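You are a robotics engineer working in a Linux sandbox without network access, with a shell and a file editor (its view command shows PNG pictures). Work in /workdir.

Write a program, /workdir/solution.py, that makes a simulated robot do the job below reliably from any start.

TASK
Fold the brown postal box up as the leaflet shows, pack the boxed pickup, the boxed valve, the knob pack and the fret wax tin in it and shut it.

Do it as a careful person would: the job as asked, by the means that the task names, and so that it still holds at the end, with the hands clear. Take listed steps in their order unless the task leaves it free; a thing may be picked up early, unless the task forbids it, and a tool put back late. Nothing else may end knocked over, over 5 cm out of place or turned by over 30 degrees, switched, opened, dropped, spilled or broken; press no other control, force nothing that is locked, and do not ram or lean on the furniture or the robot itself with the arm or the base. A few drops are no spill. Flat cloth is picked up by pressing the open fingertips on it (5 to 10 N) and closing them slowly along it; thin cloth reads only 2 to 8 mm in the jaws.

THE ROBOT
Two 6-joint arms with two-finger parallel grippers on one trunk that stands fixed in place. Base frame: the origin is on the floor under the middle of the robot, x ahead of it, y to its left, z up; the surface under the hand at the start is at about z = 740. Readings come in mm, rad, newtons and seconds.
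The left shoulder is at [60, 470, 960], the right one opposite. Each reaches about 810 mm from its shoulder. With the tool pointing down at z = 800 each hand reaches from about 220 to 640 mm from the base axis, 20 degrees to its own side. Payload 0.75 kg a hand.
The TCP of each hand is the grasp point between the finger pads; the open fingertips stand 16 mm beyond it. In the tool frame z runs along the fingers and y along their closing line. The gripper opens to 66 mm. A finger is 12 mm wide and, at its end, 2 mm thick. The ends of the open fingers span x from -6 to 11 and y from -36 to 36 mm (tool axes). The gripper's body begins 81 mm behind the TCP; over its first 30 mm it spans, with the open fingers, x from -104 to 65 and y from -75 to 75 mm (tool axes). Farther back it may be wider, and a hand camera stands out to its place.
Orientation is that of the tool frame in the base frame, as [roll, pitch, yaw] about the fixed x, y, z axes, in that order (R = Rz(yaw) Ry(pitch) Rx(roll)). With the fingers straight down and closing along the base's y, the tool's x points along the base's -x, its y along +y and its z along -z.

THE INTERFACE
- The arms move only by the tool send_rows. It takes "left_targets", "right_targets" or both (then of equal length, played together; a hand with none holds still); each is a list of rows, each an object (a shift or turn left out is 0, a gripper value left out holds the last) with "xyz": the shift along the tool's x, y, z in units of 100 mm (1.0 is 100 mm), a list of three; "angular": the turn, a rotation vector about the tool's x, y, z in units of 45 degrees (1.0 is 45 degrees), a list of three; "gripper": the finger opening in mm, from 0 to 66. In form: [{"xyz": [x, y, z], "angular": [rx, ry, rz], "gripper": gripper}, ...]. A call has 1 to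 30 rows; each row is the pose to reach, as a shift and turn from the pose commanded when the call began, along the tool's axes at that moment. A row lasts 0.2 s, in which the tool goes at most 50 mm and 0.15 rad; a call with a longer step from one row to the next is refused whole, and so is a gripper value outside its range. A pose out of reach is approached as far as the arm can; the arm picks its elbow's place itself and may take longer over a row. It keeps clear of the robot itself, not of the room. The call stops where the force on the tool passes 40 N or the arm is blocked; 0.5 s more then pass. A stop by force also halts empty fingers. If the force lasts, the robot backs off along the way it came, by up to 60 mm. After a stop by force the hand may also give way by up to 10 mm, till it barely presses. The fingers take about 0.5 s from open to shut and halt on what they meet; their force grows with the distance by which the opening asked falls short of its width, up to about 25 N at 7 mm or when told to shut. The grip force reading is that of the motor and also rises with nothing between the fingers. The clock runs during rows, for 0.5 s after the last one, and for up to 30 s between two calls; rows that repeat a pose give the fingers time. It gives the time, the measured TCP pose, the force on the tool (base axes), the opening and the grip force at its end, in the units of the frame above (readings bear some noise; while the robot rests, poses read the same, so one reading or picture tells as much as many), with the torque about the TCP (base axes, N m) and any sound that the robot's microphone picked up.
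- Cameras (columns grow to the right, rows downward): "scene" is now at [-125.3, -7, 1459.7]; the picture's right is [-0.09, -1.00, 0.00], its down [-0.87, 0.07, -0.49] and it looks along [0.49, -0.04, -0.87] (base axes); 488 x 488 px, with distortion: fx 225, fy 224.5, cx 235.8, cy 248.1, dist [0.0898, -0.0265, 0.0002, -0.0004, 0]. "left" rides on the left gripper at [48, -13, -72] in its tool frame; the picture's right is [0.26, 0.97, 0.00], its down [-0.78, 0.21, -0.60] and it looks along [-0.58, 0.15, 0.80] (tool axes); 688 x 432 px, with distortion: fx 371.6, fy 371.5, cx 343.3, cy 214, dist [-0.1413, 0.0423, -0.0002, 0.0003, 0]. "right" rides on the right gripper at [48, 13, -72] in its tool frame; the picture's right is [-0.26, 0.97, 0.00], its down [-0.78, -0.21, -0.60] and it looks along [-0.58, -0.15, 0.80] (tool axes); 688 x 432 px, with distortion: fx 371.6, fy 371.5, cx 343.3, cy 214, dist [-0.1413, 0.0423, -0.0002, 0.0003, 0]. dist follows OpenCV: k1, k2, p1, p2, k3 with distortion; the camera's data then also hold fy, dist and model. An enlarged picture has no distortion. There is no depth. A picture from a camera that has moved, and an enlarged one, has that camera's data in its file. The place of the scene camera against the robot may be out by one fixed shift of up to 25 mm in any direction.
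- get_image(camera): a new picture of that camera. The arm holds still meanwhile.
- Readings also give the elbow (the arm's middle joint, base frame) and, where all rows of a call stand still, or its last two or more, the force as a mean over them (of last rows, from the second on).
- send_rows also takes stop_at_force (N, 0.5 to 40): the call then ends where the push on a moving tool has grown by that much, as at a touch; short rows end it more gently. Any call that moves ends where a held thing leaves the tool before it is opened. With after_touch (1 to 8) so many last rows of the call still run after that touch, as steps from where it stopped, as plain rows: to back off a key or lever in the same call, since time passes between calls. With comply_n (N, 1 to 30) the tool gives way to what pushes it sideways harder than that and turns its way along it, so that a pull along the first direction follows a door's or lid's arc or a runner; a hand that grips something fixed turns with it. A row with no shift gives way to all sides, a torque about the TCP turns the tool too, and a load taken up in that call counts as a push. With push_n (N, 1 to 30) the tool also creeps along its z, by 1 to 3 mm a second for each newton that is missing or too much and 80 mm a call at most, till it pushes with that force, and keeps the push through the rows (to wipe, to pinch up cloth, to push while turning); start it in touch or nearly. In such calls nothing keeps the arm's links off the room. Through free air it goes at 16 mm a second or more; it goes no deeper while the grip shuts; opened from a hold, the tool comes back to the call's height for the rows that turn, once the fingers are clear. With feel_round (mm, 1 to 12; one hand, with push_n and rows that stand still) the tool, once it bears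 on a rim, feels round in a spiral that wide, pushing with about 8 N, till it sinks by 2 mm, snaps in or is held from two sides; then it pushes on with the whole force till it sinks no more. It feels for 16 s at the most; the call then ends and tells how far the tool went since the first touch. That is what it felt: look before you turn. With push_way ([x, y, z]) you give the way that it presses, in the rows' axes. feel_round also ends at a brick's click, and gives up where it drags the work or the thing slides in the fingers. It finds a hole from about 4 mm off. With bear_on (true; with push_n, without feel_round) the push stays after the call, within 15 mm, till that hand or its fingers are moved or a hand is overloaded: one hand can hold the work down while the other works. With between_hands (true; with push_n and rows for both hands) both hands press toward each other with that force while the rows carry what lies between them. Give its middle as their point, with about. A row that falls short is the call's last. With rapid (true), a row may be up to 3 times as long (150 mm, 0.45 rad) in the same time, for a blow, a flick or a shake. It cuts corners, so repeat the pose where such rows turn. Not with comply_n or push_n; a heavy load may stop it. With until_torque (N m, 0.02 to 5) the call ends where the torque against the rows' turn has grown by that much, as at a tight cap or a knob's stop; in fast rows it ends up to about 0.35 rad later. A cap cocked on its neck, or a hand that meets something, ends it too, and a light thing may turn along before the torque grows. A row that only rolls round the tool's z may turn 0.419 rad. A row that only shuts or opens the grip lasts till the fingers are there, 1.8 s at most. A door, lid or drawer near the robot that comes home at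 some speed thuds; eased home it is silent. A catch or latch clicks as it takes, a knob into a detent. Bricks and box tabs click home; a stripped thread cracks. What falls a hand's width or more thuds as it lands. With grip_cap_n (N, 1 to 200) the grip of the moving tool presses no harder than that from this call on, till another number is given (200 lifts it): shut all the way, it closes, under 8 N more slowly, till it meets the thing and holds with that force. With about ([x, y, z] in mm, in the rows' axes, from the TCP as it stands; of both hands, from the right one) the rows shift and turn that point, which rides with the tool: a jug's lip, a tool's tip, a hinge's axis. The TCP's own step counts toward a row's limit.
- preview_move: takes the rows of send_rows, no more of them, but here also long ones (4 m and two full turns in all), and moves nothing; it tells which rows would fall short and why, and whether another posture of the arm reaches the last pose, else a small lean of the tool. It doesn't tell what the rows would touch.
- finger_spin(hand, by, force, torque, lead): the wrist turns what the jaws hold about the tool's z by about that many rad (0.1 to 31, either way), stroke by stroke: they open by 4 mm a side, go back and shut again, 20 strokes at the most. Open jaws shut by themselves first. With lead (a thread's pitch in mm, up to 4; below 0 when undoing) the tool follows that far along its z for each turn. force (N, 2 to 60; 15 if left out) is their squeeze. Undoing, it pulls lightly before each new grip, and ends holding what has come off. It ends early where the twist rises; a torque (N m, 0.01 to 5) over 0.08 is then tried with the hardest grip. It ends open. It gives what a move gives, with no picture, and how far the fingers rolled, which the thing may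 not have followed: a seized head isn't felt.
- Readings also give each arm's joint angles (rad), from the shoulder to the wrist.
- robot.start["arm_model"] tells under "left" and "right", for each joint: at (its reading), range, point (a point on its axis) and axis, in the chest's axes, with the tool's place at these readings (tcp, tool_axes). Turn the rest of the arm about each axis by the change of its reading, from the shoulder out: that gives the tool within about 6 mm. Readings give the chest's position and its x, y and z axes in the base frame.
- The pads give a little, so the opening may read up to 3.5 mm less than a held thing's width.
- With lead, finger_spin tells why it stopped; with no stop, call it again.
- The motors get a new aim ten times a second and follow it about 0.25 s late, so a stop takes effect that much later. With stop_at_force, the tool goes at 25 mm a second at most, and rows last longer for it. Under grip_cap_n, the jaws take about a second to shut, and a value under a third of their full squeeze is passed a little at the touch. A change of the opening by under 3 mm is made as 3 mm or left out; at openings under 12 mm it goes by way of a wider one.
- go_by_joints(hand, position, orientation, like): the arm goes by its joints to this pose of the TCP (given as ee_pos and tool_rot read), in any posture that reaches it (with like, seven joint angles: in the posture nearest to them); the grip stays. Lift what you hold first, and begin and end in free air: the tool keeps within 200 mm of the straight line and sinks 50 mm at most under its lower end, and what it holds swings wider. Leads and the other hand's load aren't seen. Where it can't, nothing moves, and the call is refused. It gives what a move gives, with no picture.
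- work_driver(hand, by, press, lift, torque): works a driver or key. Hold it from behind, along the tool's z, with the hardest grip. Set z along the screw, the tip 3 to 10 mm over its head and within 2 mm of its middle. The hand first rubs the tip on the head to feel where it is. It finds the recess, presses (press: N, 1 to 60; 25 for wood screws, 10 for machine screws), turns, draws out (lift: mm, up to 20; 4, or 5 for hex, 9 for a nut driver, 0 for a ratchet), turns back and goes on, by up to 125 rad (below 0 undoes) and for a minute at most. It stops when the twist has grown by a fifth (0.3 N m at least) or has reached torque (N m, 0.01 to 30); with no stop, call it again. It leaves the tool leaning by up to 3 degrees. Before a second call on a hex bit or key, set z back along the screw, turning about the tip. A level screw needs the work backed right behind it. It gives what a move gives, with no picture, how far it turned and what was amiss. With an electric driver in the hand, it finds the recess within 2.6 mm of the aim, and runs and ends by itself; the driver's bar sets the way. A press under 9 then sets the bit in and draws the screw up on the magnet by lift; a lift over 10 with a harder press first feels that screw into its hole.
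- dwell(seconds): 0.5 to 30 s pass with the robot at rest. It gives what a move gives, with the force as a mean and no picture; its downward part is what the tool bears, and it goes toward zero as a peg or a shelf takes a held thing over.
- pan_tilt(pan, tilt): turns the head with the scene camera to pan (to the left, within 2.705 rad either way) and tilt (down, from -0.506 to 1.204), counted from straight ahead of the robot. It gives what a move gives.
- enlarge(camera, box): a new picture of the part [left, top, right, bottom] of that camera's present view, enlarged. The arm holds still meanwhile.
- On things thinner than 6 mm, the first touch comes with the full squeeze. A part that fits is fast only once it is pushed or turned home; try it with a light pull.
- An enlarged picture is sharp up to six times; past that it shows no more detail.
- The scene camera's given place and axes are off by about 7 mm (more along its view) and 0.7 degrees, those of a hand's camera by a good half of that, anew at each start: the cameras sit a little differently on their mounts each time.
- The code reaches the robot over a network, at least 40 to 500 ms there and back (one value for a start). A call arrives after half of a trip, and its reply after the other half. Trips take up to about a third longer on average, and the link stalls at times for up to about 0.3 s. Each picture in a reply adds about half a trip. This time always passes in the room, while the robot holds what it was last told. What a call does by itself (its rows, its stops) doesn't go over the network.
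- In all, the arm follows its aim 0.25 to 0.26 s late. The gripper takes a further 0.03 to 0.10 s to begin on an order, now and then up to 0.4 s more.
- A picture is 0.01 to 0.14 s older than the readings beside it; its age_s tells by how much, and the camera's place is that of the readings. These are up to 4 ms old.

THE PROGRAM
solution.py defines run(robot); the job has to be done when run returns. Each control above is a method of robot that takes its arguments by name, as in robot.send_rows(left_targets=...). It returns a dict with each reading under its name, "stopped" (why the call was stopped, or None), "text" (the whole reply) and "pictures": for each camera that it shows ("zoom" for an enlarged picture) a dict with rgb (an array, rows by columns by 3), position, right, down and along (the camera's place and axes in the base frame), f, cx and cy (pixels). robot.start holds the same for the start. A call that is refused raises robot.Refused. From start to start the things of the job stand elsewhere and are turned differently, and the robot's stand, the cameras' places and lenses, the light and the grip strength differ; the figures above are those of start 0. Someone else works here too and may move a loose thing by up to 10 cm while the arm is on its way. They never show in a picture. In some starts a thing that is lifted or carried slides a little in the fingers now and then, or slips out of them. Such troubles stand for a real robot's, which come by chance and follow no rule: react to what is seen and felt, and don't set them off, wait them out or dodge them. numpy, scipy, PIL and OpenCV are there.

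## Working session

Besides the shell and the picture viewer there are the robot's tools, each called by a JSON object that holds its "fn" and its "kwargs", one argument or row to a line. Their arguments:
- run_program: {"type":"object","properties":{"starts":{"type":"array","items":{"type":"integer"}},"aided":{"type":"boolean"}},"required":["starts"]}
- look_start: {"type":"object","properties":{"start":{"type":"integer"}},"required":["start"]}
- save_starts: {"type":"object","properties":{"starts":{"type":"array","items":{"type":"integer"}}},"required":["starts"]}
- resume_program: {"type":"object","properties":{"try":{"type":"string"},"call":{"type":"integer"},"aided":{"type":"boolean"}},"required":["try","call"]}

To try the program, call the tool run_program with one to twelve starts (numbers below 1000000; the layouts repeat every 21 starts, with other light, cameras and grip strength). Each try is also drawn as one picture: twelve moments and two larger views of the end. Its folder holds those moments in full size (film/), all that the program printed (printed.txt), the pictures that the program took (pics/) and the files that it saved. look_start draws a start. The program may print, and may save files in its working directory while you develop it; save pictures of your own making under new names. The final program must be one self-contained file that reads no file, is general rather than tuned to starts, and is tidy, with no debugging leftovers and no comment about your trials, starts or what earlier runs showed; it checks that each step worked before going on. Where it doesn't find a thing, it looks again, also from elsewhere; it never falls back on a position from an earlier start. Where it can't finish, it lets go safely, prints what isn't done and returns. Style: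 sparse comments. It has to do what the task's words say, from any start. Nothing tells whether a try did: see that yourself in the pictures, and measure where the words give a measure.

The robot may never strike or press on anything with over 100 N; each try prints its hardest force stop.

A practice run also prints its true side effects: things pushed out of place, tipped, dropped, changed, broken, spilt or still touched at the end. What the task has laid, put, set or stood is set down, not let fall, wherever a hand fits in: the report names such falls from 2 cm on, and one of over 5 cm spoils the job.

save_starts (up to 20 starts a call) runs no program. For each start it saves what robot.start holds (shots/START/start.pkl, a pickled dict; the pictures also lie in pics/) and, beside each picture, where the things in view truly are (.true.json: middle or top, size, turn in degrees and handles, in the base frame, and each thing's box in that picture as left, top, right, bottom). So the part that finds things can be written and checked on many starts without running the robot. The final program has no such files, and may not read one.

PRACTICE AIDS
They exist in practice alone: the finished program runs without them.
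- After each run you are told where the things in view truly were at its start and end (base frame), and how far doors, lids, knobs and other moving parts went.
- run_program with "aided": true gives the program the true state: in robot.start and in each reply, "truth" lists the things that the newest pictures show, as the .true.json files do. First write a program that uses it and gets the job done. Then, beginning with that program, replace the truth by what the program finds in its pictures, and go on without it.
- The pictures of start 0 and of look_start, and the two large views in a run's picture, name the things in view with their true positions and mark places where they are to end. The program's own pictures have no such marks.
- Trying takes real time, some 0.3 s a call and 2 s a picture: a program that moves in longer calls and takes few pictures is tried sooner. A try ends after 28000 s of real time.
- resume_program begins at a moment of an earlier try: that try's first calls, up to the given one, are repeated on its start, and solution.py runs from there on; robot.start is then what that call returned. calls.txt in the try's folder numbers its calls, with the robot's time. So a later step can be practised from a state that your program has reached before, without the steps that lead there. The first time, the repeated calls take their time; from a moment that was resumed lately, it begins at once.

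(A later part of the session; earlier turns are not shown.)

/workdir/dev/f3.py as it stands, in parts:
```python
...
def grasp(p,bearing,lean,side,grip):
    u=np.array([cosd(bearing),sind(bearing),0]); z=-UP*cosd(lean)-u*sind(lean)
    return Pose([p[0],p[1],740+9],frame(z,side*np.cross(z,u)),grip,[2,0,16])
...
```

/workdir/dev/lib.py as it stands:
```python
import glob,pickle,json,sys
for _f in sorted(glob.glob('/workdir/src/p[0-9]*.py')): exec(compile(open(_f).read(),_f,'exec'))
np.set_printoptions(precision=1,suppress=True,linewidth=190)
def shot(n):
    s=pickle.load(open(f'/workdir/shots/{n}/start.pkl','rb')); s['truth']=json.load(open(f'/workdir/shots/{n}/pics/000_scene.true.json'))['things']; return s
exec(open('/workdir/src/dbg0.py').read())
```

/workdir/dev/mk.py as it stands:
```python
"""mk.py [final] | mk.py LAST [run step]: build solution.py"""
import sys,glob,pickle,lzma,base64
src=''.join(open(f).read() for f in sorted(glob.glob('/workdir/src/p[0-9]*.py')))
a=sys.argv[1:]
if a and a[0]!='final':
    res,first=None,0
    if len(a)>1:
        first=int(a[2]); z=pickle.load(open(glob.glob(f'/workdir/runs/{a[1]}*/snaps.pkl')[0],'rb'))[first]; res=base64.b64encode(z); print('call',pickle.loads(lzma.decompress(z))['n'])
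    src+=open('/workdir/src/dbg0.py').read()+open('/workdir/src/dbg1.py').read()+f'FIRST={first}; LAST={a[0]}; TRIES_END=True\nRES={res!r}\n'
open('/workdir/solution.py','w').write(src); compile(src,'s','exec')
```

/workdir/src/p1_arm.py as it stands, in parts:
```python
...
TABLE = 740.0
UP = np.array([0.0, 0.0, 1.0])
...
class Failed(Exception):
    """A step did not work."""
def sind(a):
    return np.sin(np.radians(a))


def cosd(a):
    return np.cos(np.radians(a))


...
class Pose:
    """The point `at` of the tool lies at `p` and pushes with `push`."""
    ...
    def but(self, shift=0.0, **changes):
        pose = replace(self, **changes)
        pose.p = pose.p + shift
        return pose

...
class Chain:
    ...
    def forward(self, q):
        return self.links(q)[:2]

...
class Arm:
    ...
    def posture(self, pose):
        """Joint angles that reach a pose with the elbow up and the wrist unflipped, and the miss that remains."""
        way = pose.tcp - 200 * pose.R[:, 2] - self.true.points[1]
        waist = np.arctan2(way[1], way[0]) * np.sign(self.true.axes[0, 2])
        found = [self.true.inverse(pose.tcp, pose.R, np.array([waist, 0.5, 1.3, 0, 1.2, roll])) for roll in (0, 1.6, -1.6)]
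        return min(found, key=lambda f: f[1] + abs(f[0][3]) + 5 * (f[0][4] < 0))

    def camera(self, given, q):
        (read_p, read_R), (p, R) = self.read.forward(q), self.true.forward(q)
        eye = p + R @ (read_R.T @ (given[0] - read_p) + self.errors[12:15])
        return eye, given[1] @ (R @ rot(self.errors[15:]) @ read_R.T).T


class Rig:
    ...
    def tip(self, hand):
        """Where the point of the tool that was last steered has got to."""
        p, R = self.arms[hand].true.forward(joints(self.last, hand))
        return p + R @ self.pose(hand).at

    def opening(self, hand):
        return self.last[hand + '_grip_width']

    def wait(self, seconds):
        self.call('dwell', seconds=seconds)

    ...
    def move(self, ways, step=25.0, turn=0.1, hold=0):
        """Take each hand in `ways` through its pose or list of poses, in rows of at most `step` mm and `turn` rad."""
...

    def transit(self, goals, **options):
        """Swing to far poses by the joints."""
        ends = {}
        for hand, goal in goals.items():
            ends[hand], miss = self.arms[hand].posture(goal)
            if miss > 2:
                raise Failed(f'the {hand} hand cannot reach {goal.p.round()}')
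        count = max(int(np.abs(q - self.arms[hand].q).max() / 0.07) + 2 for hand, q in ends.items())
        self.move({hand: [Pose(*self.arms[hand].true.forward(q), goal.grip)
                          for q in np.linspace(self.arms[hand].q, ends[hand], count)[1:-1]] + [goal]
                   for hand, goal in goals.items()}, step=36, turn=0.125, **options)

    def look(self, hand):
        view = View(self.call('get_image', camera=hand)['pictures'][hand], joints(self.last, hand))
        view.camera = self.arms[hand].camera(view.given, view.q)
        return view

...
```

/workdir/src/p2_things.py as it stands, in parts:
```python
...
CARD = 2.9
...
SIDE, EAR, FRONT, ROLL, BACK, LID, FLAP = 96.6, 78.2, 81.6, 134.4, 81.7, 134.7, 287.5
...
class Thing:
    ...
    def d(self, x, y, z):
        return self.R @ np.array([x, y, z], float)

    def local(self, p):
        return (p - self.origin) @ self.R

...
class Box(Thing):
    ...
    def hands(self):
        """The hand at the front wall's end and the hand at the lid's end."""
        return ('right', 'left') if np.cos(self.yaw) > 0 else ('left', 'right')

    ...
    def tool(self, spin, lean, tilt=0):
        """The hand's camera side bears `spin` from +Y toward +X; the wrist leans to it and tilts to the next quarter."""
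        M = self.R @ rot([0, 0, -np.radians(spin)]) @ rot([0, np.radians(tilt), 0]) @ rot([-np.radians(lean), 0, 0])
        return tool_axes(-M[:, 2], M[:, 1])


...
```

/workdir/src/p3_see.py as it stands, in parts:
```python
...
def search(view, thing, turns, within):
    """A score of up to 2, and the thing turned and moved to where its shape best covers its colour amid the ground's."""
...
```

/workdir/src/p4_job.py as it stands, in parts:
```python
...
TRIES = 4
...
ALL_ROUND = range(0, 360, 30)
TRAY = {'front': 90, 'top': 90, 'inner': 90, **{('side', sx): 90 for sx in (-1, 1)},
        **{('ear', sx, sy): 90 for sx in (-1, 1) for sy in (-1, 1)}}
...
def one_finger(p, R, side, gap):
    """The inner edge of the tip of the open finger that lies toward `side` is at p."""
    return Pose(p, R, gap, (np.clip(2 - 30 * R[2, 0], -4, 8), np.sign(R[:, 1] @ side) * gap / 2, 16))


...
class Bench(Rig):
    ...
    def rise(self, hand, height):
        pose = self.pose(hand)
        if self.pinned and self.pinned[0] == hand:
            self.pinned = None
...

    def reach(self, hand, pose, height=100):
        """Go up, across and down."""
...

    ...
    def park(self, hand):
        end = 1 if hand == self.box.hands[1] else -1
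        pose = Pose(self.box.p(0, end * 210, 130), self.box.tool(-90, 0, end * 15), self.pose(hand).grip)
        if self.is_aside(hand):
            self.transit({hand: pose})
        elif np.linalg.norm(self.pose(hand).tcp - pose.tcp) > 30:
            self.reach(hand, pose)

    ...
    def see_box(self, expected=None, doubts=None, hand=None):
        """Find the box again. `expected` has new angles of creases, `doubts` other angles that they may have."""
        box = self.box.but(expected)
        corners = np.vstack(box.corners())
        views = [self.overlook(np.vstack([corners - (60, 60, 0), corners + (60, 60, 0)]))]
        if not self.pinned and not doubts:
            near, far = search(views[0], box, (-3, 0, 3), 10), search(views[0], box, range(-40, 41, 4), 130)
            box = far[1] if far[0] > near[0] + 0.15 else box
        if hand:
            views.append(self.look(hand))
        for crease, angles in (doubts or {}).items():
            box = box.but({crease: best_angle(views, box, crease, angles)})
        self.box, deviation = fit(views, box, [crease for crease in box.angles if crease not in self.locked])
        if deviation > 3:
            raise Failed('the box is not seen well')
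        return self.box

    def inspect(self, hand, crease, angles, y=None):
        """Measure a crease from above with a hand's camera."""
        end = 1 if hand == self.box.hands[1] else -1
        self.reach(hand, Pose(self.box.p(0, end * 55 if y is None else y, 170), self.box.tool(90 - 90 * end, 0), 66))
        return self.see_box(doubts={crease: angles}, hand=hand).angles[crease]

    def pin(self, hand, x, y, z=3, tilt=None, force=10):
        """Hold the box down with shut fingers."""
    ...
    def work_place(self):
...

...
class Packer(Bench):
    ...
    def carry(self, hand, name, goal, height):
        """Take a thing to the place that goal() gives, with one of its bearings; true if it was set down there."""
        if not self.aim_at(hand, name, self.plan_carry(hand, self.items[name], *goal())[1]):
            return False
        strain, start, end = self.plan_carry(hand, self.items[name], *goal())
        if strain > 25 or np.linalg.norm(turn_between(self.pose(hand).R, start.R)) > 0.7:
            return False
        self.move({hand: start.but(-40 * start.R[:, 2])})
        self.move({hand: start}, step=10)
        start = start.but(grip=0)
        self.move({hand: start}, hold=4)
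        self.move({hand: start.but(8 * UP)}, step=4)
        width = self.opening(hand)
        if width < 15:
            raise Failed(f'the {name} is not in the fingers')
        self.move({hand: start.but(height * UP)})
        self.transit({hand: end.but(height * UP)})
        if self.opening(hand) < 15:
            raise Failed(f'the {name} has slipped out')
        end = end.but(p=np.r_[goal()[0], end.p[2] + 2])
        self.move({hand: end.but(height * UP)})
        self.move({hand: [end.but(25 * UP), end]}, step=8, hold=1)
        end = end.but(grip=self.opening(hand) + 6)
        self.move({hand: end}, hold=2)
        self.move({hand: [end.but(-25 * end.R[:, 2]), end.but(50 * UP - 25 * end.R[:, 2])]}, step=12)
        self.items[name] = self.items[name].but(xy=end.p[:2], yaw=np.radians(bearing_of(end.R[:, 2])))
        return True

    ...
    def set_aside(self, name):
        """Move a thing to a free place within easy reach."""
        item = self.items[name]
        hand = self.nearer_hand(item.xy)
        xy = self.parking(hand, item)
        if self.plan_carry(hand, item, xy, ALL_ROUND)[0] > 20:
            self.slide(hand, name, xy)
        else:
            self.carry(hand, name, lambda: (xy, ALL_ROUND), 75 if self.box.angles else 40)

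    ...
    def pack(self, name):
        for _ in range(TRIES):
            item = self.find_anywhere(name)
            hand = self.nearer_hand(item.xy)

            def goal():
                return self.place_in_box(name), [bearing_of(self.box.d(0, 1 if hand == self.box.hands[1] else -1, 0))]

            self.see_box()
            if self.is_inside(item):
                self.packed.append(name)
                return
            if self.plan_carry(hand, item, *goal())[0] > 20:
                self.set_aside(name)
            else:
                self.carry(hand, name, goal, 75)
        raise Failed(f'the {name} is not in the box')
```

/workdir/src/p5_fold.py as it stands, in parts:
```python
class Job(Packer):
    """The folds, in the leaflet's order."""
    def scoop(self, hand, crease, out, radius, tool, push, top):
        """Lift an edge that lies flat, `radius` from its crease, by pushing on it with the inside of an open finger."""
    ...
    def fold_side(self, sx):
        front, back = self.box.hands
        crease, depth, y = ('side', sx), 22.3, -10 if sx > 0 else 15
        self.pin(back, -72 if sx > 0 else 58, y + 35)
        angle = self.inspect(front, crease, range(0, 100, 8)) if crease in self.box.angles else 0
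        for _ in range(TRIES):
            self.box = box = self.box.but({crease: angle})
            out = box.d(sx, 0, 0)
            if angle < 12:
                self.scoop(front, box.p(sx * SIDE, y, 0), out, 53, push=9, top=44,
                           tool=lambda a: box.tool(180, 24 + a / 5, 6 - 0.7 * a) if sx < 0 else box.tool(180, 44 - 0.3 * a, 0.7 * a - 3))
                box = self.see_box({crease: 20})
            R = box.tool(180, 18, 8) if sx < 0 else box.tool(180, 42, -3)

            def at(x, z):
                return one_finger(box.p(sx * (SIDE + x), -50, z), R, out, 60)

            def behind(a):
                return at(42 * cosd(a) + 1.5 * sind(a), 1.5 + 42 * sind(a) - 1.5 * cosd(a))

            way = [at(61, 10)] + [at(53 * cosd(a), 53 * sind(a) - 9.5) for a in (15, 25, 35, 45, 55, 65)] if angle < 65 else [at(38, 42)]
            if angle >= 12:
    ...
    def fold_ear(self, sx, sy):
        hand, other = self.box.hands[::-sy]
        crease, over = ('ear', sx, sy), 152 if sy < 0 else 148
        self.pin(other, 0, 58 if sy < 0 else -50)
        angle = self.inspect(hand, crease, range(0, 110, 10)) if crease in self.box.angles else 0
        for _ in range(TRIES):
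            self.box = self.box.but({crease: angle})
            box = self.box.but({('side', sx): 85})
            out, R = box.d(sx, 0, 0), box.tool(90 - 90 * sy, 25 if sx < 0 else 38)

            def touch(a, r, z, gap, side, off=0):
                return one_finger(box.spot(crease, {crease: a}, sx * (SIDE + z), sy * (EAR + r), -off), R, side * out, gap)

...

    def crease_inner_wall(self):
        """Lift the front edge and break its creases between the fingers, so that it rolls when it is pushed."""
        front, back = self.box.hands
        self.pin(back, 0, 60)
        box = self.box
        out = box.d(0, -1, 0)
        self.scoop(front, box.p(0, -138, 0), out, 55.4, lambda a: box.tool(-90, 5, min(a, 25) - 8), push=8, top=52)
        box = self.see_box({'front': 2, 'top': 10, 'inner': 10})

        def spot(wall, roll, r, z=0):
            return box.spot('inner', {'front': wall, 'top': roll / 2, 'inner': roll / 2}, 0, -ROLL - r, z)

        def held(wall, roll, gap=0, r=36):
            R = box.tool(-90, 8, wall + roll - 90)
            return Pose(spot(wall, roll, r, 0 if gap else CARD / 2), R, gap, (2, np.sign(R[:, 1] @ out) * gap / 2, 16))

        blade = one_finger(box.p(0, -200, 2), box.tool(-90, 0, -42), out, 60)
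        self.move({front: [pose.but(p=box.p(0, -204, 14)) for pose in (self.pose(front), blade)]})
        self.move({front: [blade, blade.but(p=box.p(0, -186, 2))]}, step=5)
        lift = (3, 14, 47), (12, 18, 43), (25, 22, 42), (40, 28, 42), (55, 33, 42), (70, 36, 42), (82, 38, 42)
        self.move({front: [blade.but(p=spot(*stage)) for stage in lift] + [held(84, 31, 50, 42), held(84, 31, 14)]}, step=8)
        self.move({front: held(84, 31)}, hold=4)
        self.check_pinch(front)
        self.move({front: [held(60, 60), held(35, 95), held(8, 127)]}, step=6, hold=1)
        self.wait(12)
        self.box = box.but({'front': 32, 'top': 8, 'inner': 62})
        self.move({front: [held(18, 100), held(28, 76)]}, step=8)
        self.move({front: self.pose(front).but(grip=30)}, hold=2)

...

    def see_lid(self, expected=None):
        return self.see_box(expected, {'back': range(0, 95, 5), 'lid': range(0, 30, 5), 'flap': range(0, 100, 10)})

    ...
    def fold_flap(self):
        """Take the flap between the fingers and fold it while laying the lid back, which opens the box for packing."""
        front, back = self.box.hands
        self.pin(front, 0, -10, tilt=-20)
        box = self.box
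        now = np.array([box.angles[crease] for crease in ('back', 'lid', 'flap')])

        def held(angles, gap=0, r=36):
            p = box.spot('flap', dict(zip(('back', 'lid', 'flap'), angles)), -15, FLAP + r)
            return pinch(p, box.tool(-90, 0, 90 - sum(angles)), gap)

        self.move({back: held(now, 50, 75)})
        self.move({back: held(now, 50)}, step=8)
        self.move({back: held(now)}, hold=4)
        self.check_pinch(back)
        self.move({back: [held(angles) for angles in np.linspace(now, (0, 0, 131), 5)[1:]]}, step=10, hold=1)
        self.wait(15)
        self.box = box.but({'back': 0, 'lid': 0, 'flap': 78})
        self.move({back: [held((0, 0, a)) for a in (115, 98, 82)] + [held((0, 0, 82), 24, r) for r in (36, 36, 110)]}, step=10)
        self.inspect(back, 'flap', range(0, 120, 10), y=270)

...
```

View /workdir/pics/m.png

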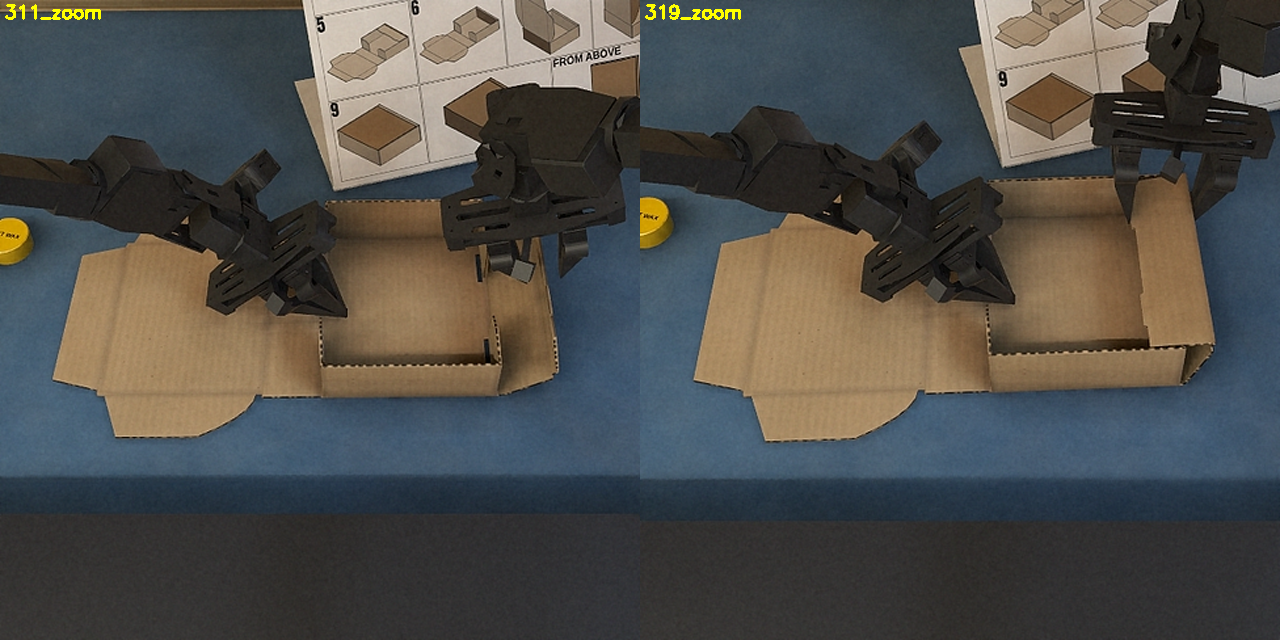

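```bash
cd /workdir/dev; python3 - <<'E'
p='/workdir/src/p5_fold.py'; s=open(p).read()
a=s.index('    def crease_inner_wall'); b=s.index('    def see_lid')
s=s[:a]+'''    def see_front(self):
        self.inspect(self.box.hands[0], {'front': range(0, 95, 6), 'inner': range(0, 125, 10), 'top': range(0, 95, 10)}, y=-110)
        return np.array([self.box.angles[crease] for crease in ('front', 'top', 'inner')])

    def crease_inner_wall(self, angles):
        """Lift the front edge and break its creases between the fingers, so that it rolls when it is pushed."""
        front, _ = self.box.hands
        box = self.box
        out = box.d(0, -1, 0)
        if box.spot('inner', {}, 0, -193, 0)[2] < TABLE + 8:
            self.scoop(front, box.p(0, -138, 0), out, 55.4, lambda a: box.tool(-90, 5, min(a, 25) - 8), push=8, top=52)
            box = self.see_box({'front': 2, 'top': 10, 'inner': 10})
        else:
            self.reach(front, one_finger(box.p(0, -204, 14), box.tool(-90, 0, -12), out, 60))

        def spot(wall, roll, r, z=0):
            return box.spot('inner', {'front': wall, 'top': roll / 2, 'inner': roll / 2}, 0, -ROLL - r, z)

        def held(wall, roll, gap=0, r=36):
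            R = box.tool(-90, 8, wall + roll - 90)
            return Pose(spot(wall, roll, r, 0 if gap else CARD / 2), R, gap, (2, np.sign(R[:, 1] @ out) * gap / 2, 16))

        if sum(angles) < 45:
            blade = one_finger(box.p(0, -200, 2), box.tool(-90, 0, -42), out, 60)
            self.move({front: [pose.but(p=box.p(0, -204, 14)) for pose in (self.pose(front), blade)]})
            self.move({front: [blade, blade.but(p=box.p(0, -186, 2))]}, step=5)
            lift = (3, 14, 47), (12, 18, 43), (25, 22, 42), (40, 28, 42), (55, 33, 42), (70, 36, 42), (82, 38, 42)
            way = [blade.but(p=spot(*stage)) for stage in lift] + [held(84, 31, 50, 42), held(84, 31, 14)]
        else:
            way = [held(angles[0], sum(angles[1:]), 40, r).but(10 * out) for r in (85, 36)]
            self.reach(front, way[0], 130)
        self.box = box.but({'front': 35, 'top': 10, 'inner': 10})
        self.move({front: way}, step=8)
        self.move({front: way[-1].but(grip=0, at=(2, 0, 16), p=way[-1].p - way[-1].grip / 2 * way[-1].R @ (0, np.sign(way[-1].at[1]), 0) * (sum(angles) >= 45))}, hold=4)
        self.check_pinch(front)
        self.move({front: [held(60, 60), held(35, 95), held(8, 127)]}, step=6, hold=1)
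        self.box = box.but(SPRUNG)
        self.wait(12)
        self.move({front: [held(18, 100), held(28, 76)]}, step=8)
        self.move({front: self.pose(front).but(grip=30)}, hold=2)

    def check_pinch(self, hand):
        if not 0.7 < self.opening(hand) < 6:
            raise Failed('the card is not between the fingers')

    def roll_front(self):
        """Raise the front wall with one finger while the other rolls the inner wall over the ears."""
        front, _ = self.box.hands
        box = self.box
        inward = box.d(0, 1, 0)

        def under(wall):
            return one_finger(box.spot('front', {'front': wall}, 60, -FRONT - 50, 0), box.tool(-90, -9, -55), -inward, 45)

        def astride(wall, top, inner, tilt):
            p = box.spot('inner', {'front': wall, 'top': top, 'inner': inner}, 60, -177.4, 0)
            _, y, z = box.local(p)
            gap = ((y + FRONT) * sind(wall) + z * cosd(wall) + CARD / 2) / sind(wall + tilt)
            return one_finger(p, box.tool(-90, -9, -tilt), inward, gap)

        self.reach(front, under(25).but(-42 * inward))
        self.move({front: [under(a) for a in (25, 38, 50, 62, 74, 82, 87)]}, step=7, hold=1)
        for stages in ([(87, 8, 62, 40), (87, 10, 82, 28)], [(87, 15, 105, 16)], [(87, 22, 122, 8)], [(88, 36, 126, 6)],
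                       [(89, 55, 118, 6)]):
            self.move({front: [astride(*stage) for stage in stages]}, step=6, hold=1)
            if self.opening(front) > self.pose(front).grip + 9 or np.linalg.norm(self.tip(front) - self.pose(front).p) > 20:
                raise Failed('the inner wall is caught')

    def seat_front(self):
        """Pinch the double wall and press on its top till the tabs click into the floor."""
        front, back = self.box.hands
        box = self.see_box(TRAY)
        self.box = box.but(SPRUNG)
        clamp = Pose(box.p(60, -78, 24), box.tool(-90, -9, -6), 6, (2, 0, 16))
        self.move({front: clamp}, hold=4)
        R = box.tool(-90, 0, 68)
        press = Pose(box.p(-47, -75, 58), R, 0, (2, -6.6 * np.sign(R[2, 1]), 6))
        self.heard.clear()
        self.move({back: self.rise(back, 73) + [press.but(box.d(0, 55, 50)), press.but(20 * UP)]})
        for force in (25, 28, 30):
            self.move({back: press.but(5 * UP)}, step=5, hold=1)
            for part in (0.2, 0.5, 0.75, 1):
                self.move({back: press.but(-2 * UP, push=-part * force * UP)}, step=3, hold=2)
            self.move({back: [press, press.but(30 * UP)]}, hold=2)
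            if self.heard.count('click') >= 2:
                break
        self.move({front: clamp.but(grip=40)}, hold=3)
        self.move({back: press.but(box.d(0, 80, 60))})
        self.park(back)
        self.box = box.but(TRAY) if 'click' in self.heard else self.box

    def fold_front(self):
        self.pin(self.box.hands[1], 0, 60)
        angles = self.see_front() if 'inner' in self.box.angles else np.zeros(3)
        if sum(angles[1:]) < 55:
            self.crease_inner_wall(angles)
            self.see_front()
        self.roll_front()
        self.seat_front()
        if self.see_front()[0] < 84 or 'click' not in self.heard:
            raise Failed('the tabs have not clicked home')
        self.box, self.locked = self.box.but(TRAY), tuple(TRAY)

'''+s[b:]
# tidy the pinch
s=s.replace('''            way = [blade.but(p=spot(*stage)) for stage in lift] + [held(84, 31, 50, 42), held(84, 31, 14)]
        else:
            way = [held(angles[0], sum(angles[1:]), 40, r).but(10 * out) for r in (85, 36)]
            self.reach(front, way[0], 130)
        self.box = box.but({'front': 35, 'top': 10, 'inner': 10})
        self.move({front: way}, step=8)
        self.move({front: way[-1].but(grip=0, at=(2, 0, 16), p=way[-1].p - way[-1].grip / 2 * way[-1].R @ (0, np.sign(way[-1].at[1]), 0) * (sum(angles) >= 45))}, hold=4)
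''','''            self.box, taken = box.but({'front': 35}), held(84, 31)
            self.move({front: [blade.but(p=spot(*stage)) for stage in lift] + [held(84, 31, 50, 42), held(84, 31, 14)]}, step=8)
        else:
            taken = held(angles[0], sum(angles[1:]))
            self.reach(front, taken.but(-50 * taken.R[:, 2], grip=44), 130)
            self.move({front: taken.but(grip=44)}, step=8)
        self.move({front: taken}, hold=4)
''')
s=s.replace('''        else:
            self.reach(front, one_finger(box.p(0, -204, 14), box.tool(-90, 0, -12), out, 60))
''','')
s=s.replace('''            self.move({front: [pose.but(p=box.p(0, -204, 14)) for pose in (self.pose(front), blade)]})
            self.move({front: [blade, blade.but(p=box.p(0, -186, 2))]}, step=5)
''','''            self.reach(front, blade.but(box.d(0, -4, 12)), 40)
            self.move({front: [blade, blade.but(p=box.p(0, -186, 2))]}, step=5)
''')
s=s.replace("self.inspect(front, crease, range(0, 100, 8))","self.inspect(front, {crease: range(0, 100, 8)})[crease]")
s=s.replace("self.inspect(hand, crease, range(0, 110, 10))","self.inspect(hand, {crease: range(0, 110, 10)})[crease]")
s=s.replace("self.inspect(back, 'flap', range(0, 120, 10), y=270)","self.inspect(back, {'flap': range(0, 120, 10)}, y=270)")
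s=s.replace('''        self.inspect(self.box.hands[0], {'front': range(0, 95, 6), 'inner': range(0, 125, 10), 'top': range(0, 95, 10)}, y=-110)
        return np.array([self.box.angles[crease] for crease in ('front', 'top', 'inner')])
''','''        doubts = {'front': range(0, 95, 6), 'inner': range(0, 125, 10), 'top': range(0, 95, 10)}
        angles = self.inspect(self.box.hands[0], doubts, y=-110)
        return [angles[crease] for crease in doubts]
''')
s=s.replace("if 'inner' in self.box.angles else np.zeros(3)","if 'inner' in self.box.angles else [0, 0, 0]")
open(p,'w').write(s)
p='/workdir/src/p4_job.py'; s=open(p).read()
s=s.replace('''    def inspect(self, hand, crease, angles, y=None):
        """Measure a crease from above with a hand's camera."""''','''    def inspect(self, hand, doubts, y=None):
        """Measure the creases from above with a hand's camera."""''')
s=s.replace("return self.see_box(doubts={crease: angles}, hand=hand).angles[crease]","return self.see_box(doubts=doubts, hand=hand).angles")
s=s.replace("TRAY = {","SPRUNG = {'front': 34, 'top': 10, 'inner': 60}\nTRAY = {")
s=s.replace('''        pose = Pose(self.box.p(0, end * 210, 130), self.box.tool(-90, 0, end * 15), self.pose(hand).grip)''','''        place = self.work_place()
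        pose = Pose(place.p(0, end * 210, 130), place.tool(-90, 0, end * 15), self.pose(hand).grip)''')
s=s.replace("near, far = search(views[0], box, (-3, 0, 3), 10), search(views[0], box, range(-40, 41, 4), 130)","near, far = search(views[0], box, (-3, 0, 3), 10), search(views[0], box, range(-80, 81, 4), 150)")
open(p,'w').write(s)
E
python3 mk.py final; ONLY="[0,1,2,3,4,5,6,7,8,9]" python3 fake2.py 0 | grep -e front -e rror -e reach -e '^ *File' | cut -c1-200 | head -20
```

```text
   reach:694 < scoop:1027 < fold_side:1055 | r.rail-PLATE:21
   reach:693 < inspect:756 < fold_ear:1108 | r.fing-e--:3
   reach:693 < inspect:756 < fold_ear:1108 | l.fing-e-+:3 l.JUMP 0.33
   crease_inner_wall:1151 < fold_front:1218 | HANDS l.rail-r.rail:17 r.fing-inner:-1
   crease_inner_wall:1161 < fold_front:1218 | r.fing-inner:-1
   roll_front:1184 < fold_front:1220 | r.fing-inner:-1 r.fing-top:-1 r.fing-front:-1
   roll_front:1187 < fold_front:1220 | r.fing-inner:-1
   roll_front:1187 < fold_front:1220 | r.fing-inner:-1
   roll_front:1187 < fold_front:1220 | r.fing-inner:-1
   roll_front:1187 < fold_front:1220 | r.fing-inner:0 r.fing-e+-:3
   roll_front:1187 < fold_front:1220 | r.fing-inner:0 r.fing-e+-:2
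   seat_front:1197 < fold_front:1221 | r.fing-inner:3 r.fing-e+-:1
   seat_front:1201 < fold_front:1221 | r.fing-inner:3 r.fing-e+-:1
   seat_front:1203 < fold_front:1221 | HANDS l.d405-r.rail:19 l.rail-e-+:4 r.fing-inner:3 r.fing-e+-:1
   seat_front:1205 < fold_front:1221 | l.rail-e-+:4 l.fing-e--:3 r.fing-inner:3 r.fing-e+-:1 HANDS l.d405-r.rail:19
   seat_front:1205 < fold_front:1221 | l.rail-e-+:4 l.fing-e--:3 r.fing-inner:3 r.fing-e+-:1
   seat_front:1205 < fold_front:1221 | l.rail-e-+:4 l.fing-e--:3 r.fing-inner:3 r.fing-e+-:1
   seat_front:1205 < fold_front:1221 | l.rail-e-+:4 l.fing-e--:3 r.fing-inner:3 r.fing-e+-:1
   seat_front:1206 < fold_front:1221 | r.fing-inner:3 r.fing-e+-:1 HANDS l.d405-r.rail:20 l.rail-e-+:4 l.fing-e--:3
   seat_front:1209 < fold_front:1221 | r.fing-inner:-1
```

```bash
cd /workdir/dev; python3 mk.py 18 040 9
```

```text
call 240
```

{"fn": "resume_program", "kwargs": {
  "try": "040_start0",
  "call": 240,
  "aided": true
}}

```text
start 0: the program ran to its end; ended at 1222 s after 239 calls; force stops 0; side effects: none; picture: runs/041_start0/film.png
truly, at the start (base frame, mm): brown postal box middle [436.0, -85.0, 741.0], turned 2.0 degrees; boxed pickup middle [492.0, -532.0, 752.0], turned 61.0 degrees; brown postal box inside top [436.0, -83.0, 743.0], turned 2.0 degrees; boxed valve middle [292.0, -380.0, 753.0], turned 47.0 degrees; knob pack middle [282.0, 264.0, 751.0], turned 91.0 degrees; fret wax tin middle [428.0, 317.0, 750.0], turned -113.0 degrees; brown postal box left lid wing middle [316.0, 125.0, 741.0], turned to 0.0 degrees (shut 90.0, open 0.0); brown postal box left back ear middle [309.0, 18.0, 741.0], turned to 0.0 degrees (shut 90.0, open 0.0); brown postal box lid middle [428.0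, 126.0, 741.0], turned to 0.0 degrees (shut 90.0, open 0.0); brown postal box back wall middle [432.0, 23.0, 741.0], turned to -0.0 degrees (shut 90.0, open 0.0); brown postal box inner wall middle [443.0, -252.0, 741.0], turned to -0.0 degrees (shut 90.0, open 0.0); brown postal box wall top middle [442.0, -223.0, 741.0], turned to -0.0 degrees (shut 90.0, open 0.0); brown postal box lid flap middle [424.0, 225.0, 741.0], turned to 0.0 degrees (shut 90.0, open 0.0); brown postal box left side middle [313.0, -90.0, 741.0], turned to 0.0 degrees (shut 90.0, open 0.0); brown postal box front wall middle [440.0, -193.0, 741.0], turned to -0.0 degrees (shut 90.0, open 0.0); brown postal box right lid wing middle [540.0, 134.0, 741.0], turned to 0.0 degrees (shut 90.0, open 0.0)
truly, at the end (base frame, mm): brown postal box middle [445.0, -1.0, 741.0], turned 12.0 degrees; boxed pickup middle [486.0, -24.0, 780.0], turned -91.0 degrees; brown postal box inside top [444.0, 0.0, 743.0], turned 12.0 degrees; boxed valve middle [292.0, -380.0, 753.0], turned 47.0 degrees; knob pack middle [368.0, 445.0, 751.0], turned 120.0 degrees; fret wax tin middle [518.0, 374.0, 750.0], turned -104.0 degrees; brown postal box wall top middle [462.0, -78.0, 795.0], turned to 78.4 degrees (shut 90.0, open 0.0); brown postal box right front ear middle [528.0, -63.0, 769.0], turned to 89.6 degrees (shut 90.0, open 0.0); brown postal box front wall middle [463.0, -81.0, 768.0], turned to 89.6 degrees (shut 90.0, open 0.0); brown postal box inner wall middle [461.0, -74.0, 770.0], turned to 100.6 degrees (shut 90.0, open 0.0); brown postal box left front ear middle [396.0, -92.0, 769.0], turned to 89.6 degrees (shut 90.0, open 0.0); brown postal box right side middle [540.0, 20.0, 768.0],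 turned to 88.7 degrees (shut 90.0, open 0.0); brown postal box left side middle [350.0, -22.0, 768.0], turned to 88.7 degrees (shut 90.0, open 0.0); leaflet middle [746.0, -138.0, 873.0], turned -74.0 degrees; brown postal box right back ear middle [494.0, 91.0, 769.0], turned to 87.3 degrees (shut 90.0, open 0.0); brown postal box left back ear middle [361.0, 62.0, 769.0], turned to 86.7 degrees (shut 90.0, open 0.0)
truly, parts that move: brown postal box left lid wing turns from 90 (shut) to 0 (open) degrees: 0 at the start, 0 to 143.5 on the way, 85.5 at the end; brown postal box left back ear turns from 90 (shut) to 0 (open) degrees: 0 at the start, -40.9 to 153.4 on the way, 86.7 at the end; brown postal box lid turns from 90 (shut) to 0 (open) degrees: 0 at the start, -0.2 to 16.3 on the way, 1.7 at the end; brown postal box back wall turns from 90 (shut) to 0 (open) degrees: -0 at the start, -1.9 to 90.5 on the way, 3.8 at the end; brown postal box inner wall turns from 90 (shut) to 0 (open) degrees: -0 at the start, -0 to 131 on the way, 100.6 at the end; brown postal box wall top turns from 90 (shut) to 0 (open) degrees: -0 at the start, -0 to 80.2 on the way, 78.4 at the end; brown postal box lid flap turns from 90 (shut) to 0 (open) degrees: 0 at the start, -23.7 to 131.4 on the way, 77.9 at the end; brown postal box left side turns from 90 (shut) to 0 (open) degrees: 0 at the start, 0 to 149.9 on the way, 88.7 at the end
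pack the boxed pickup: the boxed pickup is not in the box
pack the boxed pickup: the boxed pickup is not in the box
pack the boxed pickup: the boxed pickup is not in the box
pack the boxed pickup: the boxed pickup is not in the box
GAVE UP at 14 pack the boxed pickup
```

```bash
cd /workdir/runs/041_start0; grep -v '  m ' log.txt | cut -c1-200 | head -60; sed -n '/STEP 14/,$p' log.txt | grep '  m ' | head -20 | cut -c1-160
```

```text
240 ==== STEP 9 roll the front wall over t=604 cpu=1
245 SEE square_up:785<pin:766 [425.2 -40.3] 0.1 err[-5.2 -3.7] -0.3 s+=87 s-=83 e+-=87 e--=88(90) e-+=88 e++=87 
248 SEE pin:770<fold_front:1215 [425.2 -40.2] 0.1 err[-5.1 -3.5] -0.3 s+=87 s-=84(88) e+-=87 e--=88 e-+=88 e++=87 
250 SEE pin:773<fold_front:1215 [425.3 -40.1] 0.1 err[-5.1 -3.5] -0.3 s+=87 s-=84(88) e+-=87(88) e--=88 e-+=88 e++=87 
256 SEE crease_inner_wall:1136<fold_front:1218 [425.7 -40.2] 0.4 err[-5.5 -3.8] -0.4 s+=87 s-=85(88) e+-=87(88) e--=88(90) e-+=88 e++=87 front=0 top=7(5) inner=9(10) 
270 SEE inspect:757<see_front:1126 [425.7 -40.4] 0.2 err[-5.3 -3.9] -0.4 s+=87 s-=89 e+-=88 e--=88(90) e-+=88 e++=88 front=31 top=11(9) inner=60 
279 SEE seat_front:1194<fold_front:1221 [425.5 -40.2] 0.3 err[-5.7 -3.8] -0.5 s+=87 s-=92(88) e+-=90 e--=90 e-+=90(87) e++=90(87) front=90 top=87(29) inner=90(130) 
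287 HEARD ['heard: click, click'] move:255<seat_front:1206<fold_front:1221<logged:1452
295 SEE inspect:757<see_front:1126 [429.1 -39.9] 0.7 err[-5.4 -4.2] -0.5 s+=89 s-=90 e+-=90 e--=90 e-+=90 e++=87 front=89 top=85(79) inner=90(100) 
295 ==== STEP 10 raise the back wall t=732 cpu=3
301 SEE clear_way:979<raise_back:1231 [429.2 -39.9] 0.7 err[-5.3 -4.2] -0.4  
301 FIND clear_way:980<raise_back:1231 boxed pickup [ 484.7 -536.7] 61 true [ 492. -532.  752.] 61
301 FIND clear_way:980<raise_back:1231 boxed valve [ 285.2 -382.8] 46 true [ 292. -380.  753.] 47
301 FIND clear_way:980<raise_back:1231 knob pack [365.8 440.8] 120 true [368. 445. 751.] 120
301 FIND clear_way:980<raise_back:1231 fret wax tin [516.1 369.6] 150 true [518. 374. 750.] 76
304 SEE square_up:785<pin:766 [429.2 -39.9] 0.7 err[-5.3 -4.2] -0.4  
307 SEE pin:770<raise_back:1232 [429.1 -39.7] 0.7 err[-5.5 -3.9] -0.4  
309 SEE pin:773<raise_back:1232 [430.7 -37.9] 0.9 err[-5.5 -4.1] -0.4  
315 SEE raise_back:1236<logged:1452 [431.  -37.8] 0.7 err[-5.4 -4.1] -0.4 flap=19 
323 SEE see_lid:1227<raise_back:1250 [431.1 -37.8] 0.5 err[-5.5 -4.2] -0.4 flap=22 back=42 lid=4 
323 ==== STEP 11 fold a wing in t=801 cpu=5
331 SEE see_lid:1227<fold_wing:1275 [430.7 -36.6] 1.0 err[-5.5 -4.1] -0.5 flap=2 back=42 lid=3 w+=86 
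331 ==== STEP 12 fold a wing in t=836 cpu=5
339 SEE see_lid:1227<fold_wing:1275 [432.1 -37.4] 0.8 err[-5.3 -4.2] -0.3 flap=-3 back=41 lid=3 w+=85 w-=83 
339 ==== STEP 13 fold the flap in t=874 cpu=6
349 SEE inspect:757<fold_flap:1296 [432.3 -37.4] 0.9 err[-5.3 -4.1] -0.3 flap=78 back=0 lid=2 w+=86 w-=87 
349 ==== STEP 14 pack the boxed pickup t=914 cpu=6
354 FIND find_anywhere:858<pack:998 boxed pickup [ 484.5 -536.6] 61 true [ 492. -532.  752.] 61
355 SEE pack:1004<logged:1452 [432.2 -37.7] 0.9 err[-5.5 -4.3] -0.3 flap=78 back=1 lid=2 w+=86 w-=85 
358 FIND aim_at:905<carry:921 boxed pickup [ 483.4 -537. ] 60 true [ 492. -532.  752.] 61
372 FIND find_anywhere:858<pack:998 boxed pickup [505.9 -28.7] 122 true [486. -24. 780.] 89
373 SEE pack:1004<logged:1452 [439.9  -5.8] 12.2 err[-5.1 -4.4] -0.6 flap=78 back=3 lid=3 w+=86 w-=83(86) 
376 FIND aim_at:905<slide:912 boxed pickup [455.5  34.2] 137 true [486. -24. 780.] 89
379 FIND find_anywhere:858<pack:998 boxed pickup [505.7 -28.1] 123 true [486. -24. 780.] 89
380 SEE pack:1004<logged:1452 [439.9  -5.8] 12.2 err[-5.1 -4.4] -0.5 flap=78 back=3 lid=3 w+=86 w-=82(86) 
383 FIND aim_at:905<slide:912 boxed pickup [457.2  34. ] 130 true [486. -24. 780.] 89
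386 FIND find_anywhere:858<pack:998 boxed pickup [505.6 -28.7] 122 true [486. -24. 780.] 89
387 SEE pack:1004<logged:1452 [439.9  -5.7] 12.2 err[-5.1 -4.4] -0.5 flap=78 back=3 lid=3 w+=86 w-=80(86) 
390 FIND aim_at:905<slide:912 boxed pickup [457.2  34.7] 137 true [486. -24. 780.] 89
390 FAILED the boxed pickup is not in the box | pack:1012
394 FIND find_anywhere:858<pack:998 boxed pickup [505.2 -28.6] 121 true [486. -24. 780.] 89
395 SEE pack:1004<logged:1452 [439.9  -5.8] 12.2 err[-5.1 -4.4] -0.6 flap=78 back=3 lid=3 w+=86 w-=79(86) 
398 FIND aim_at:905<slide:912 boxed pickup [466.9  20.9] 66 true [486. -24. 780.] 89
401 FIND find_anywhere:858<pack:998 boxed pickup [505.9 -28.4] 123 true [486. -24. 780.] 89
402 SEE pack:1004<logged:1452 [439.9  -5.8] 12.2 err[-5.1 -4.4] -0.6 flap=78 back=3 lid=3 w+=86 w-=78(86) 
405 FIND aim_at:905<slide:912 boxed pickup [456.4  35.7] 129 true [486. -24. 780.] 89
408 FIND find_anywhere:858<pack:998 boxed pickup [505.4 -28.8] 121 true [486. -24. 780.] 89
409 SEE pack:1004<logged:1452 [439.9  -5.8] 12.2 err[-5.1 -4.4] -0.5 flap=78 back=3 lid=2 w+=86 w-=77(86) 
412 FIND aim_at:905<slide:912 boxed pickup [458.   32.9] 139 true [486. -24. 780.] 89
415 FIND find_anywhere:858<pack:998 boxed pickup [505.3 -28.7] 121 true [486. -24. 780.] 89
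416 SEE pack:1004<logged:1452 [439.9  -5.8] 12.2 err[-5.1 -4.4] -0.6 flap=78 back=3 lid=3 w+=86 w-=76(86) 
419 FIND aim_at:905<slide:912 boxed pickup [460.3  32.4] 135 true [486. -24. 780.] 89
419 FAILED the boxed pickup is not in the box | pack:1012
423 FIND find_anywhere:858<pack:998 boxed pickup [505.8 -29. ] 122 true [486. -24. 780.] 89
424 SEE pack:1004<logged:1452 [439.9  -5.8] 12.2 err[-5.1 -4.4] -0.5 flap=78 back=3 lid=2 w+=86 w-=76(86) 
427 FIND aim_at:905<slide:912 boxed pickup [457.4  35.6] 137 true [486. -24. 780.] 89
430 FIND find_anywhere:858<pack:998 boxed pickup [505.8 -28.1] 123 true [486. -24. 780.] 89
431 SEE pack:1004<logged:1452 [439.9  -5.8] 12.2 err[-5.1 -4.4] -0.6 flap=78 back=3 lid=3 w+=86 w-=75(86) 
434 FIND aim_at:905<slide:912 boxed pickup [456.9  33.8] 129 true [486. -24. 780.] 89
437 FIND find_anywhere:858<pack:998 boxed pickup [505.4 -28.7] 121 true [486. -24. 780.] 89
350   m swing:697<aside:706 l [  0. 270. 170.] e[ 1.   0.1 -0.3] g65.9/66 F[-5.  4.  0.]
352   m swing:697<aside:706 r [ -3. -13. 120.] e[-0.7  0.5 -3.9] g0.0/0 F[ 0.  1. -5.]
357   m transit:277<swing:698 r [  46. -496.  112.] e[-0.6  0.6 -0.6] g65.5/66 F[-7.  1.  0.]
359   m carry:926<pack:1011 r [  51. -487.   46.] e[-0.6  0.5  0.3] g55.4/56 F[-6. -1.  2.]
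360   m carry:927<pack:1011 r [  43. -500.    9.] e[-2.   1.1 -1.8] g55.4/56 F[2. 0. 3.]
361   m carry:929<pack:1011 r [  43. -500.    9.] e[-1.4 -0.8 -1.8] g35.5/0 F[5. 1. 8.]
362   m carry:930<pack:1011 r [  43. -500.   17.] e[-3.   0.1 -3.4] g35.5/0 F[ 6. -1. -6.]
363   m carry:934<pack:1011 r [  43. -500.   84.] e[-1.   0.8 -2.4] g35.5/0 F[-0.  0. -4.]
365   m transit:277<carry:935 r [48. 10. 84.] e[-2.1 -0.4 -4.8] g35.5/0 F[-9. -8.  1.]
366   m carry:939<pack:1011 r [48. 10. 86.] e[-1.7 -1.  -6.2] g35.5/0 F[-5. -4. -3.]
367   m carry:940<pack:1011 r [48. 10. 11.] e[ 1.3  9.1 21.9] g35.5/0 F[-10. -11.  20.]
368   m carry:942<pack:1011 r [48. 10. 11.] e[ 1.4  9.2 22.2] g41.3/42 F[-1. -1. -0.]
369   m carry:943<pack:1011 r [48.  1. 84.] e[-0.2 -0.8 -4.3] g41.3/42 F[-0.  1. -5.]
370   m swing:697<aside:706 r [ 48.   1. 120.] e[-0.  -0.5 -3.2] g41.3/42 F[ 1.  0. -5.]
375   m transit:277<swing:698 r [ 49. -87.  86.] e[-0.6  0.1 -2.5] g65.9/66 F[-8. -4.  2.]
377   m swing:697<aside:706 r [ 49. -87. 120.] e[-2.2  0.1 -3.9] g65.9/66 F[ 0. -0. -4.]
382   m transit:277<swing:698 r [ 49. -86.  86.] e[-0.5  0.6 -1.7] g65.9/66 F[-8. -4.  2.]
384   m swing:697<aside:706 r [ 49. -86. 120.] e[-0.5  0.6 -3.4] g65.9/66 F[ 3.  1. -4.]
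389   m transit:277<swing:698 r [ 48. -87.  86.] e[-0.2  1.  -1.8] g65.9/66 F[-8. -3.  2.]
391   m withdraw:728 r [  42. -115.  130.] e[-1.4 -1.  -3.1] g65.9/66 F[ 1.  0. -4.]
```

```bash
cd /workdir/dev; cat > t5.py <<'E'
exec(open('lib.py').read())
class F:
    def __init__(s,n): s.start=shot(n)
j=Job(F(0)); a=j.arms['right']
for side in (1,-1):
  for b in (60,240):
    s=grasp((483,-537),b,22,side,0).but(75*UP); e=grasp((480,-27),-89,22,side,0).but(75*UP)
    q0,q1=a.posture(s)[0],a.posture(e)[0]
    print(side,b,round(j.arms['right'].posture(s)[1]),[ (lambda p,R:(p+R@s.at-[0,0,740]).round()[1:].tolist()+[round(np.degrees(np.arccos(-R[2,2])))])(*a.true.forward(q)) for q in np.linspace(q0,q1,7)])
E
python3 t5.py; grep -n "def carry" -A22 f3.py | cut -c1-200; ls ../runs/041_start0/pics | grep png | sed -n '20,34p' | tr '\n' ' '
```

```text
1 60 0 [[-537.0, 84.0, 22], [-460.0, 76.0, 15], [-377.0, 72.0, 8], [-290.0, 70.0, 1], [-201.0, 72.0, 7], [-113.0, 76.0, 15], [-27.0, 84.0, 22]]
1 240 0 [[-537.0, 84.0, 22], [-470.0, 85.0, 22], [-391.0, 86.0, 22], [-303.0, 86.0, 22], [-210.0, 86.0, 22], [-117.0, 85.0, 22], [-27.0, 84.0, 22]]
-1 60 0 [[-537.0, 84.0, 22], [-460.0, 76.0, 15], [-377.0, 70.0, 7], [-290.0, 69.0, 0], [-200.0, 70.0, 7], [-112.0, 76.0, 15], [-27.0, 84.0, 22]]
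-1 240 0 [[-537.0, 84.0, 22], [-470.0, 85.0, 22], [-392.0, 86.0, 22], [-304.0, 86.0, 21], [-211.0, 86.0, 22], [-117.0, 85.0, 22], [-27.0, 84.0, 22]]
11:def carry(g,name,to,bearing=None):
12-    g.look(); t=truth(g.last if not isfake(g) else g.r.start)[name]; p=np.array(t['centre']); l,w,_=ITEMS[name]
13-    h='left' if p[1]>0 else 'right'; arm=g.arm[h]; bearing=(90 if h=='left' else -90) if bearing is None else bearing
14-    ways=[(strain(arm,grasp(p,b,lean,side,66))+strain(arm,grasp(to,bearing,lean,side,66))+lean/10,b,lean,side)
15-          for b in t['yaw']+np.arange(0,360,45 if l==w else 180) for lean in (18,28,38) for side in (1,-1)]
16-    cost,b,lean,side=min(ways); print('carry',name,np.round(min(ways),1))
17-    P,T=grasp(p,b,lean,side,66),grasp(to,bearing,lean,side,0)
18-    g.transit(**{h:P.but(UP*110)}); g.move(**{h:P.but(UP*30)}); g.move(**{h:P},step=10); f0=g.force(h)
19-    g.move(**{h:P.but(grip=0)},hold=4); show(g,h,'gripped')
20-    g.move(**{h:P.but(UP*100,grip=0)}); show(g,h,'lifted'); g.transit(**{h:T.but(UP*100)}); g.move(**{h:T.but(UP*25)}); g.move(**{h:T.but(UP*3)},step=6,hold=1); show(g,h,'down')
21-    T=T.but(UP*3,grip=w+6); g.move(**{h:T},hold=2); g.move(**{h:T.but(-T.R[:,2]*30)},step=10); g.move(**{h:T.but(-T.R[:,2]*30+UP*75)})
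22-def s_clear(g):
23-    B=relook(g); carry(g,'fret wax tin',(570,380),150); park(g,'left')
24-def s_pack(g):
25-    B=relook(g); unpin(g,B.front); park(g,B.back)
26-    for name in ITEMS:
27-        if name=='knob pack': park(g,'right')
28-        carry(g,name,B.p(*PLACES[name],0))
29-    park(g,'left'); g.look(); g.zoom(B.p(0,40,20),200)
400_left.png 406_zoom.png 407_zoom.png 410_right.png 424_zoom.png 426_zoom.png 429_right.png 432_zoom.png 433_zoom.png 436_right.png 439_zoom.png 440_zoom.png 443_right.png 448_zoom.png 449_zoom.png 
```

```bash
cd /workdir/dev; python3 - <<'E'
p='/workdir/src/p1_arm.py'; s=open(p).read()
a=s.index('    def transit'); b=s.index('    def look')
s=s[:a]+'''    def transit(self, goals, **options):
        """Swing to far poses by the joints, without dipping on the way."""
        ends, ways = {}, {}
        for hand, goal in goals.items():
            ends[hand], miss = self.arms[hand].posture(goal)
            if miss > 2:
                raise Failed(f'the {hand} hand cannot reach {goal.p.round()}')
        count = max(int(np.abs(q - self.arms[hand].q).max() / 0.07) + 2 for hand, q in ends.items())
        for hand, goal in goals.items():
            arm = self.arms[hand]
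            way = [Pose(*arm.true.forward(q), goal.grip) for q in np.linspace(arm.q, ends[hand], count)]
            heights = np.linspace(way[0].p[2], way[-1].p[2], count)
            ways[hand] = [pose.but(max(0, z - pose.p[2]) * UP) for pose, z in zip(way, heights)][1:-1] + [goal]
        self.move(ways, step=36, turn=0.125, **options)

'''+s[b:]
open(p,'w').write(s)
p='/workdir/src/p4_job.py'; s=open(p).read()
s=s.replace("75 if self.box.angles else 40","90 if self.box.angles else 48").replace("self.carry(hand, name, goal, 75)","self.carry(hand, name, goal, 90)")
s=s.replace('''        end = end.but(p=np.r_[goal()[0], end.p[2] + 2])
        self.move({hand: end.but(height * UP)})
        self.move({hand: [end.but(25 * UP), end]}, step=8, hold=1)
''','''        for _ in range(TRIES):
            self.see_box()
            end = end.but(p=np.r_[goal()[0], TABLE + 11])
            self.move({hand: end.but(height * UP)})
            self.move({hand: [end.but(25 * UP), end]}, step=8, hold=1)
            if self.tip(hand)[2] < end.p[2] + 14:
                break
            self.move({hand: end.but(height * UP)})
''')
open(p,'w').write(s)
p='/workdir/src/p5_fold.py'; s=open(p).read()
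s=s.replace('''        self.inspect(back, {'flap': range(0, 120, 10)}, y=270)
''','''        self.inspect(back, {'flap': range(0, 120, 10)}, y=270)
        self.locked += 'flap', ('wing', -1), ('wing', 1)
''')
open(p,'w').write(s)
E
python3 mk.py final; ONLY="[0,1,14,15,16,17]" python3 fake2.py 0 | cut -c1-200 | head -20; python3 mk.py 18 041 14
```

```text
   carry:930 < set_aside:980 < clear_way:992 | l.rail-PLATE:24
   carry:932 < set_aside:980 < clear_way:992 | l.rail-PLATE:24
   carry:933 < set_aside:980 < clear_way:992 | l.rail-PLATE:24
carry knob pack [282. 264.] [370. 440.] 7.2 True
carry fret wax tin [428. 317.] [518. 368.] 0.1 True
carry boxed pickup [ 492. -532.] [483.7 -73. ] 1.6 True
   carry:950 < pack:1019 | r.fing-PICKUP:0
carry boxed valve [ 292. -380.] [439.4 -64.7] 1.1 True
   carry:950 < pack:1019 | l.fing-VALVE:0
carry knob pack [370. 440.] [390.8 -51.6] 1.4 True
carry fret wax tin [518. 368.] [518. 368.] 0.2 True
carry fret wax tin [518. 368.] [518. 368.] 0.2 True
carry fret wax tin [518. 368.] [518. 368.] 0.2 True
carry fret wax tin [518. 368.] [518. 368.] 0.2 True
pack the fret wax tin: the fret wax tin is not in the box
carry fret wax tin [518. 368.] [518. 368.] 0.2 True
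carry fret wax tin [518. 368.] [518. 368.] 0.2 True
carry fret wax tin [518. 368.] [518. 368.] 0.2 True
carry fret wax tin [518. 368.] [518. 368.] 0.2 True
pack the fret wax tin: the fret wax tin is not in the box
call 349
```

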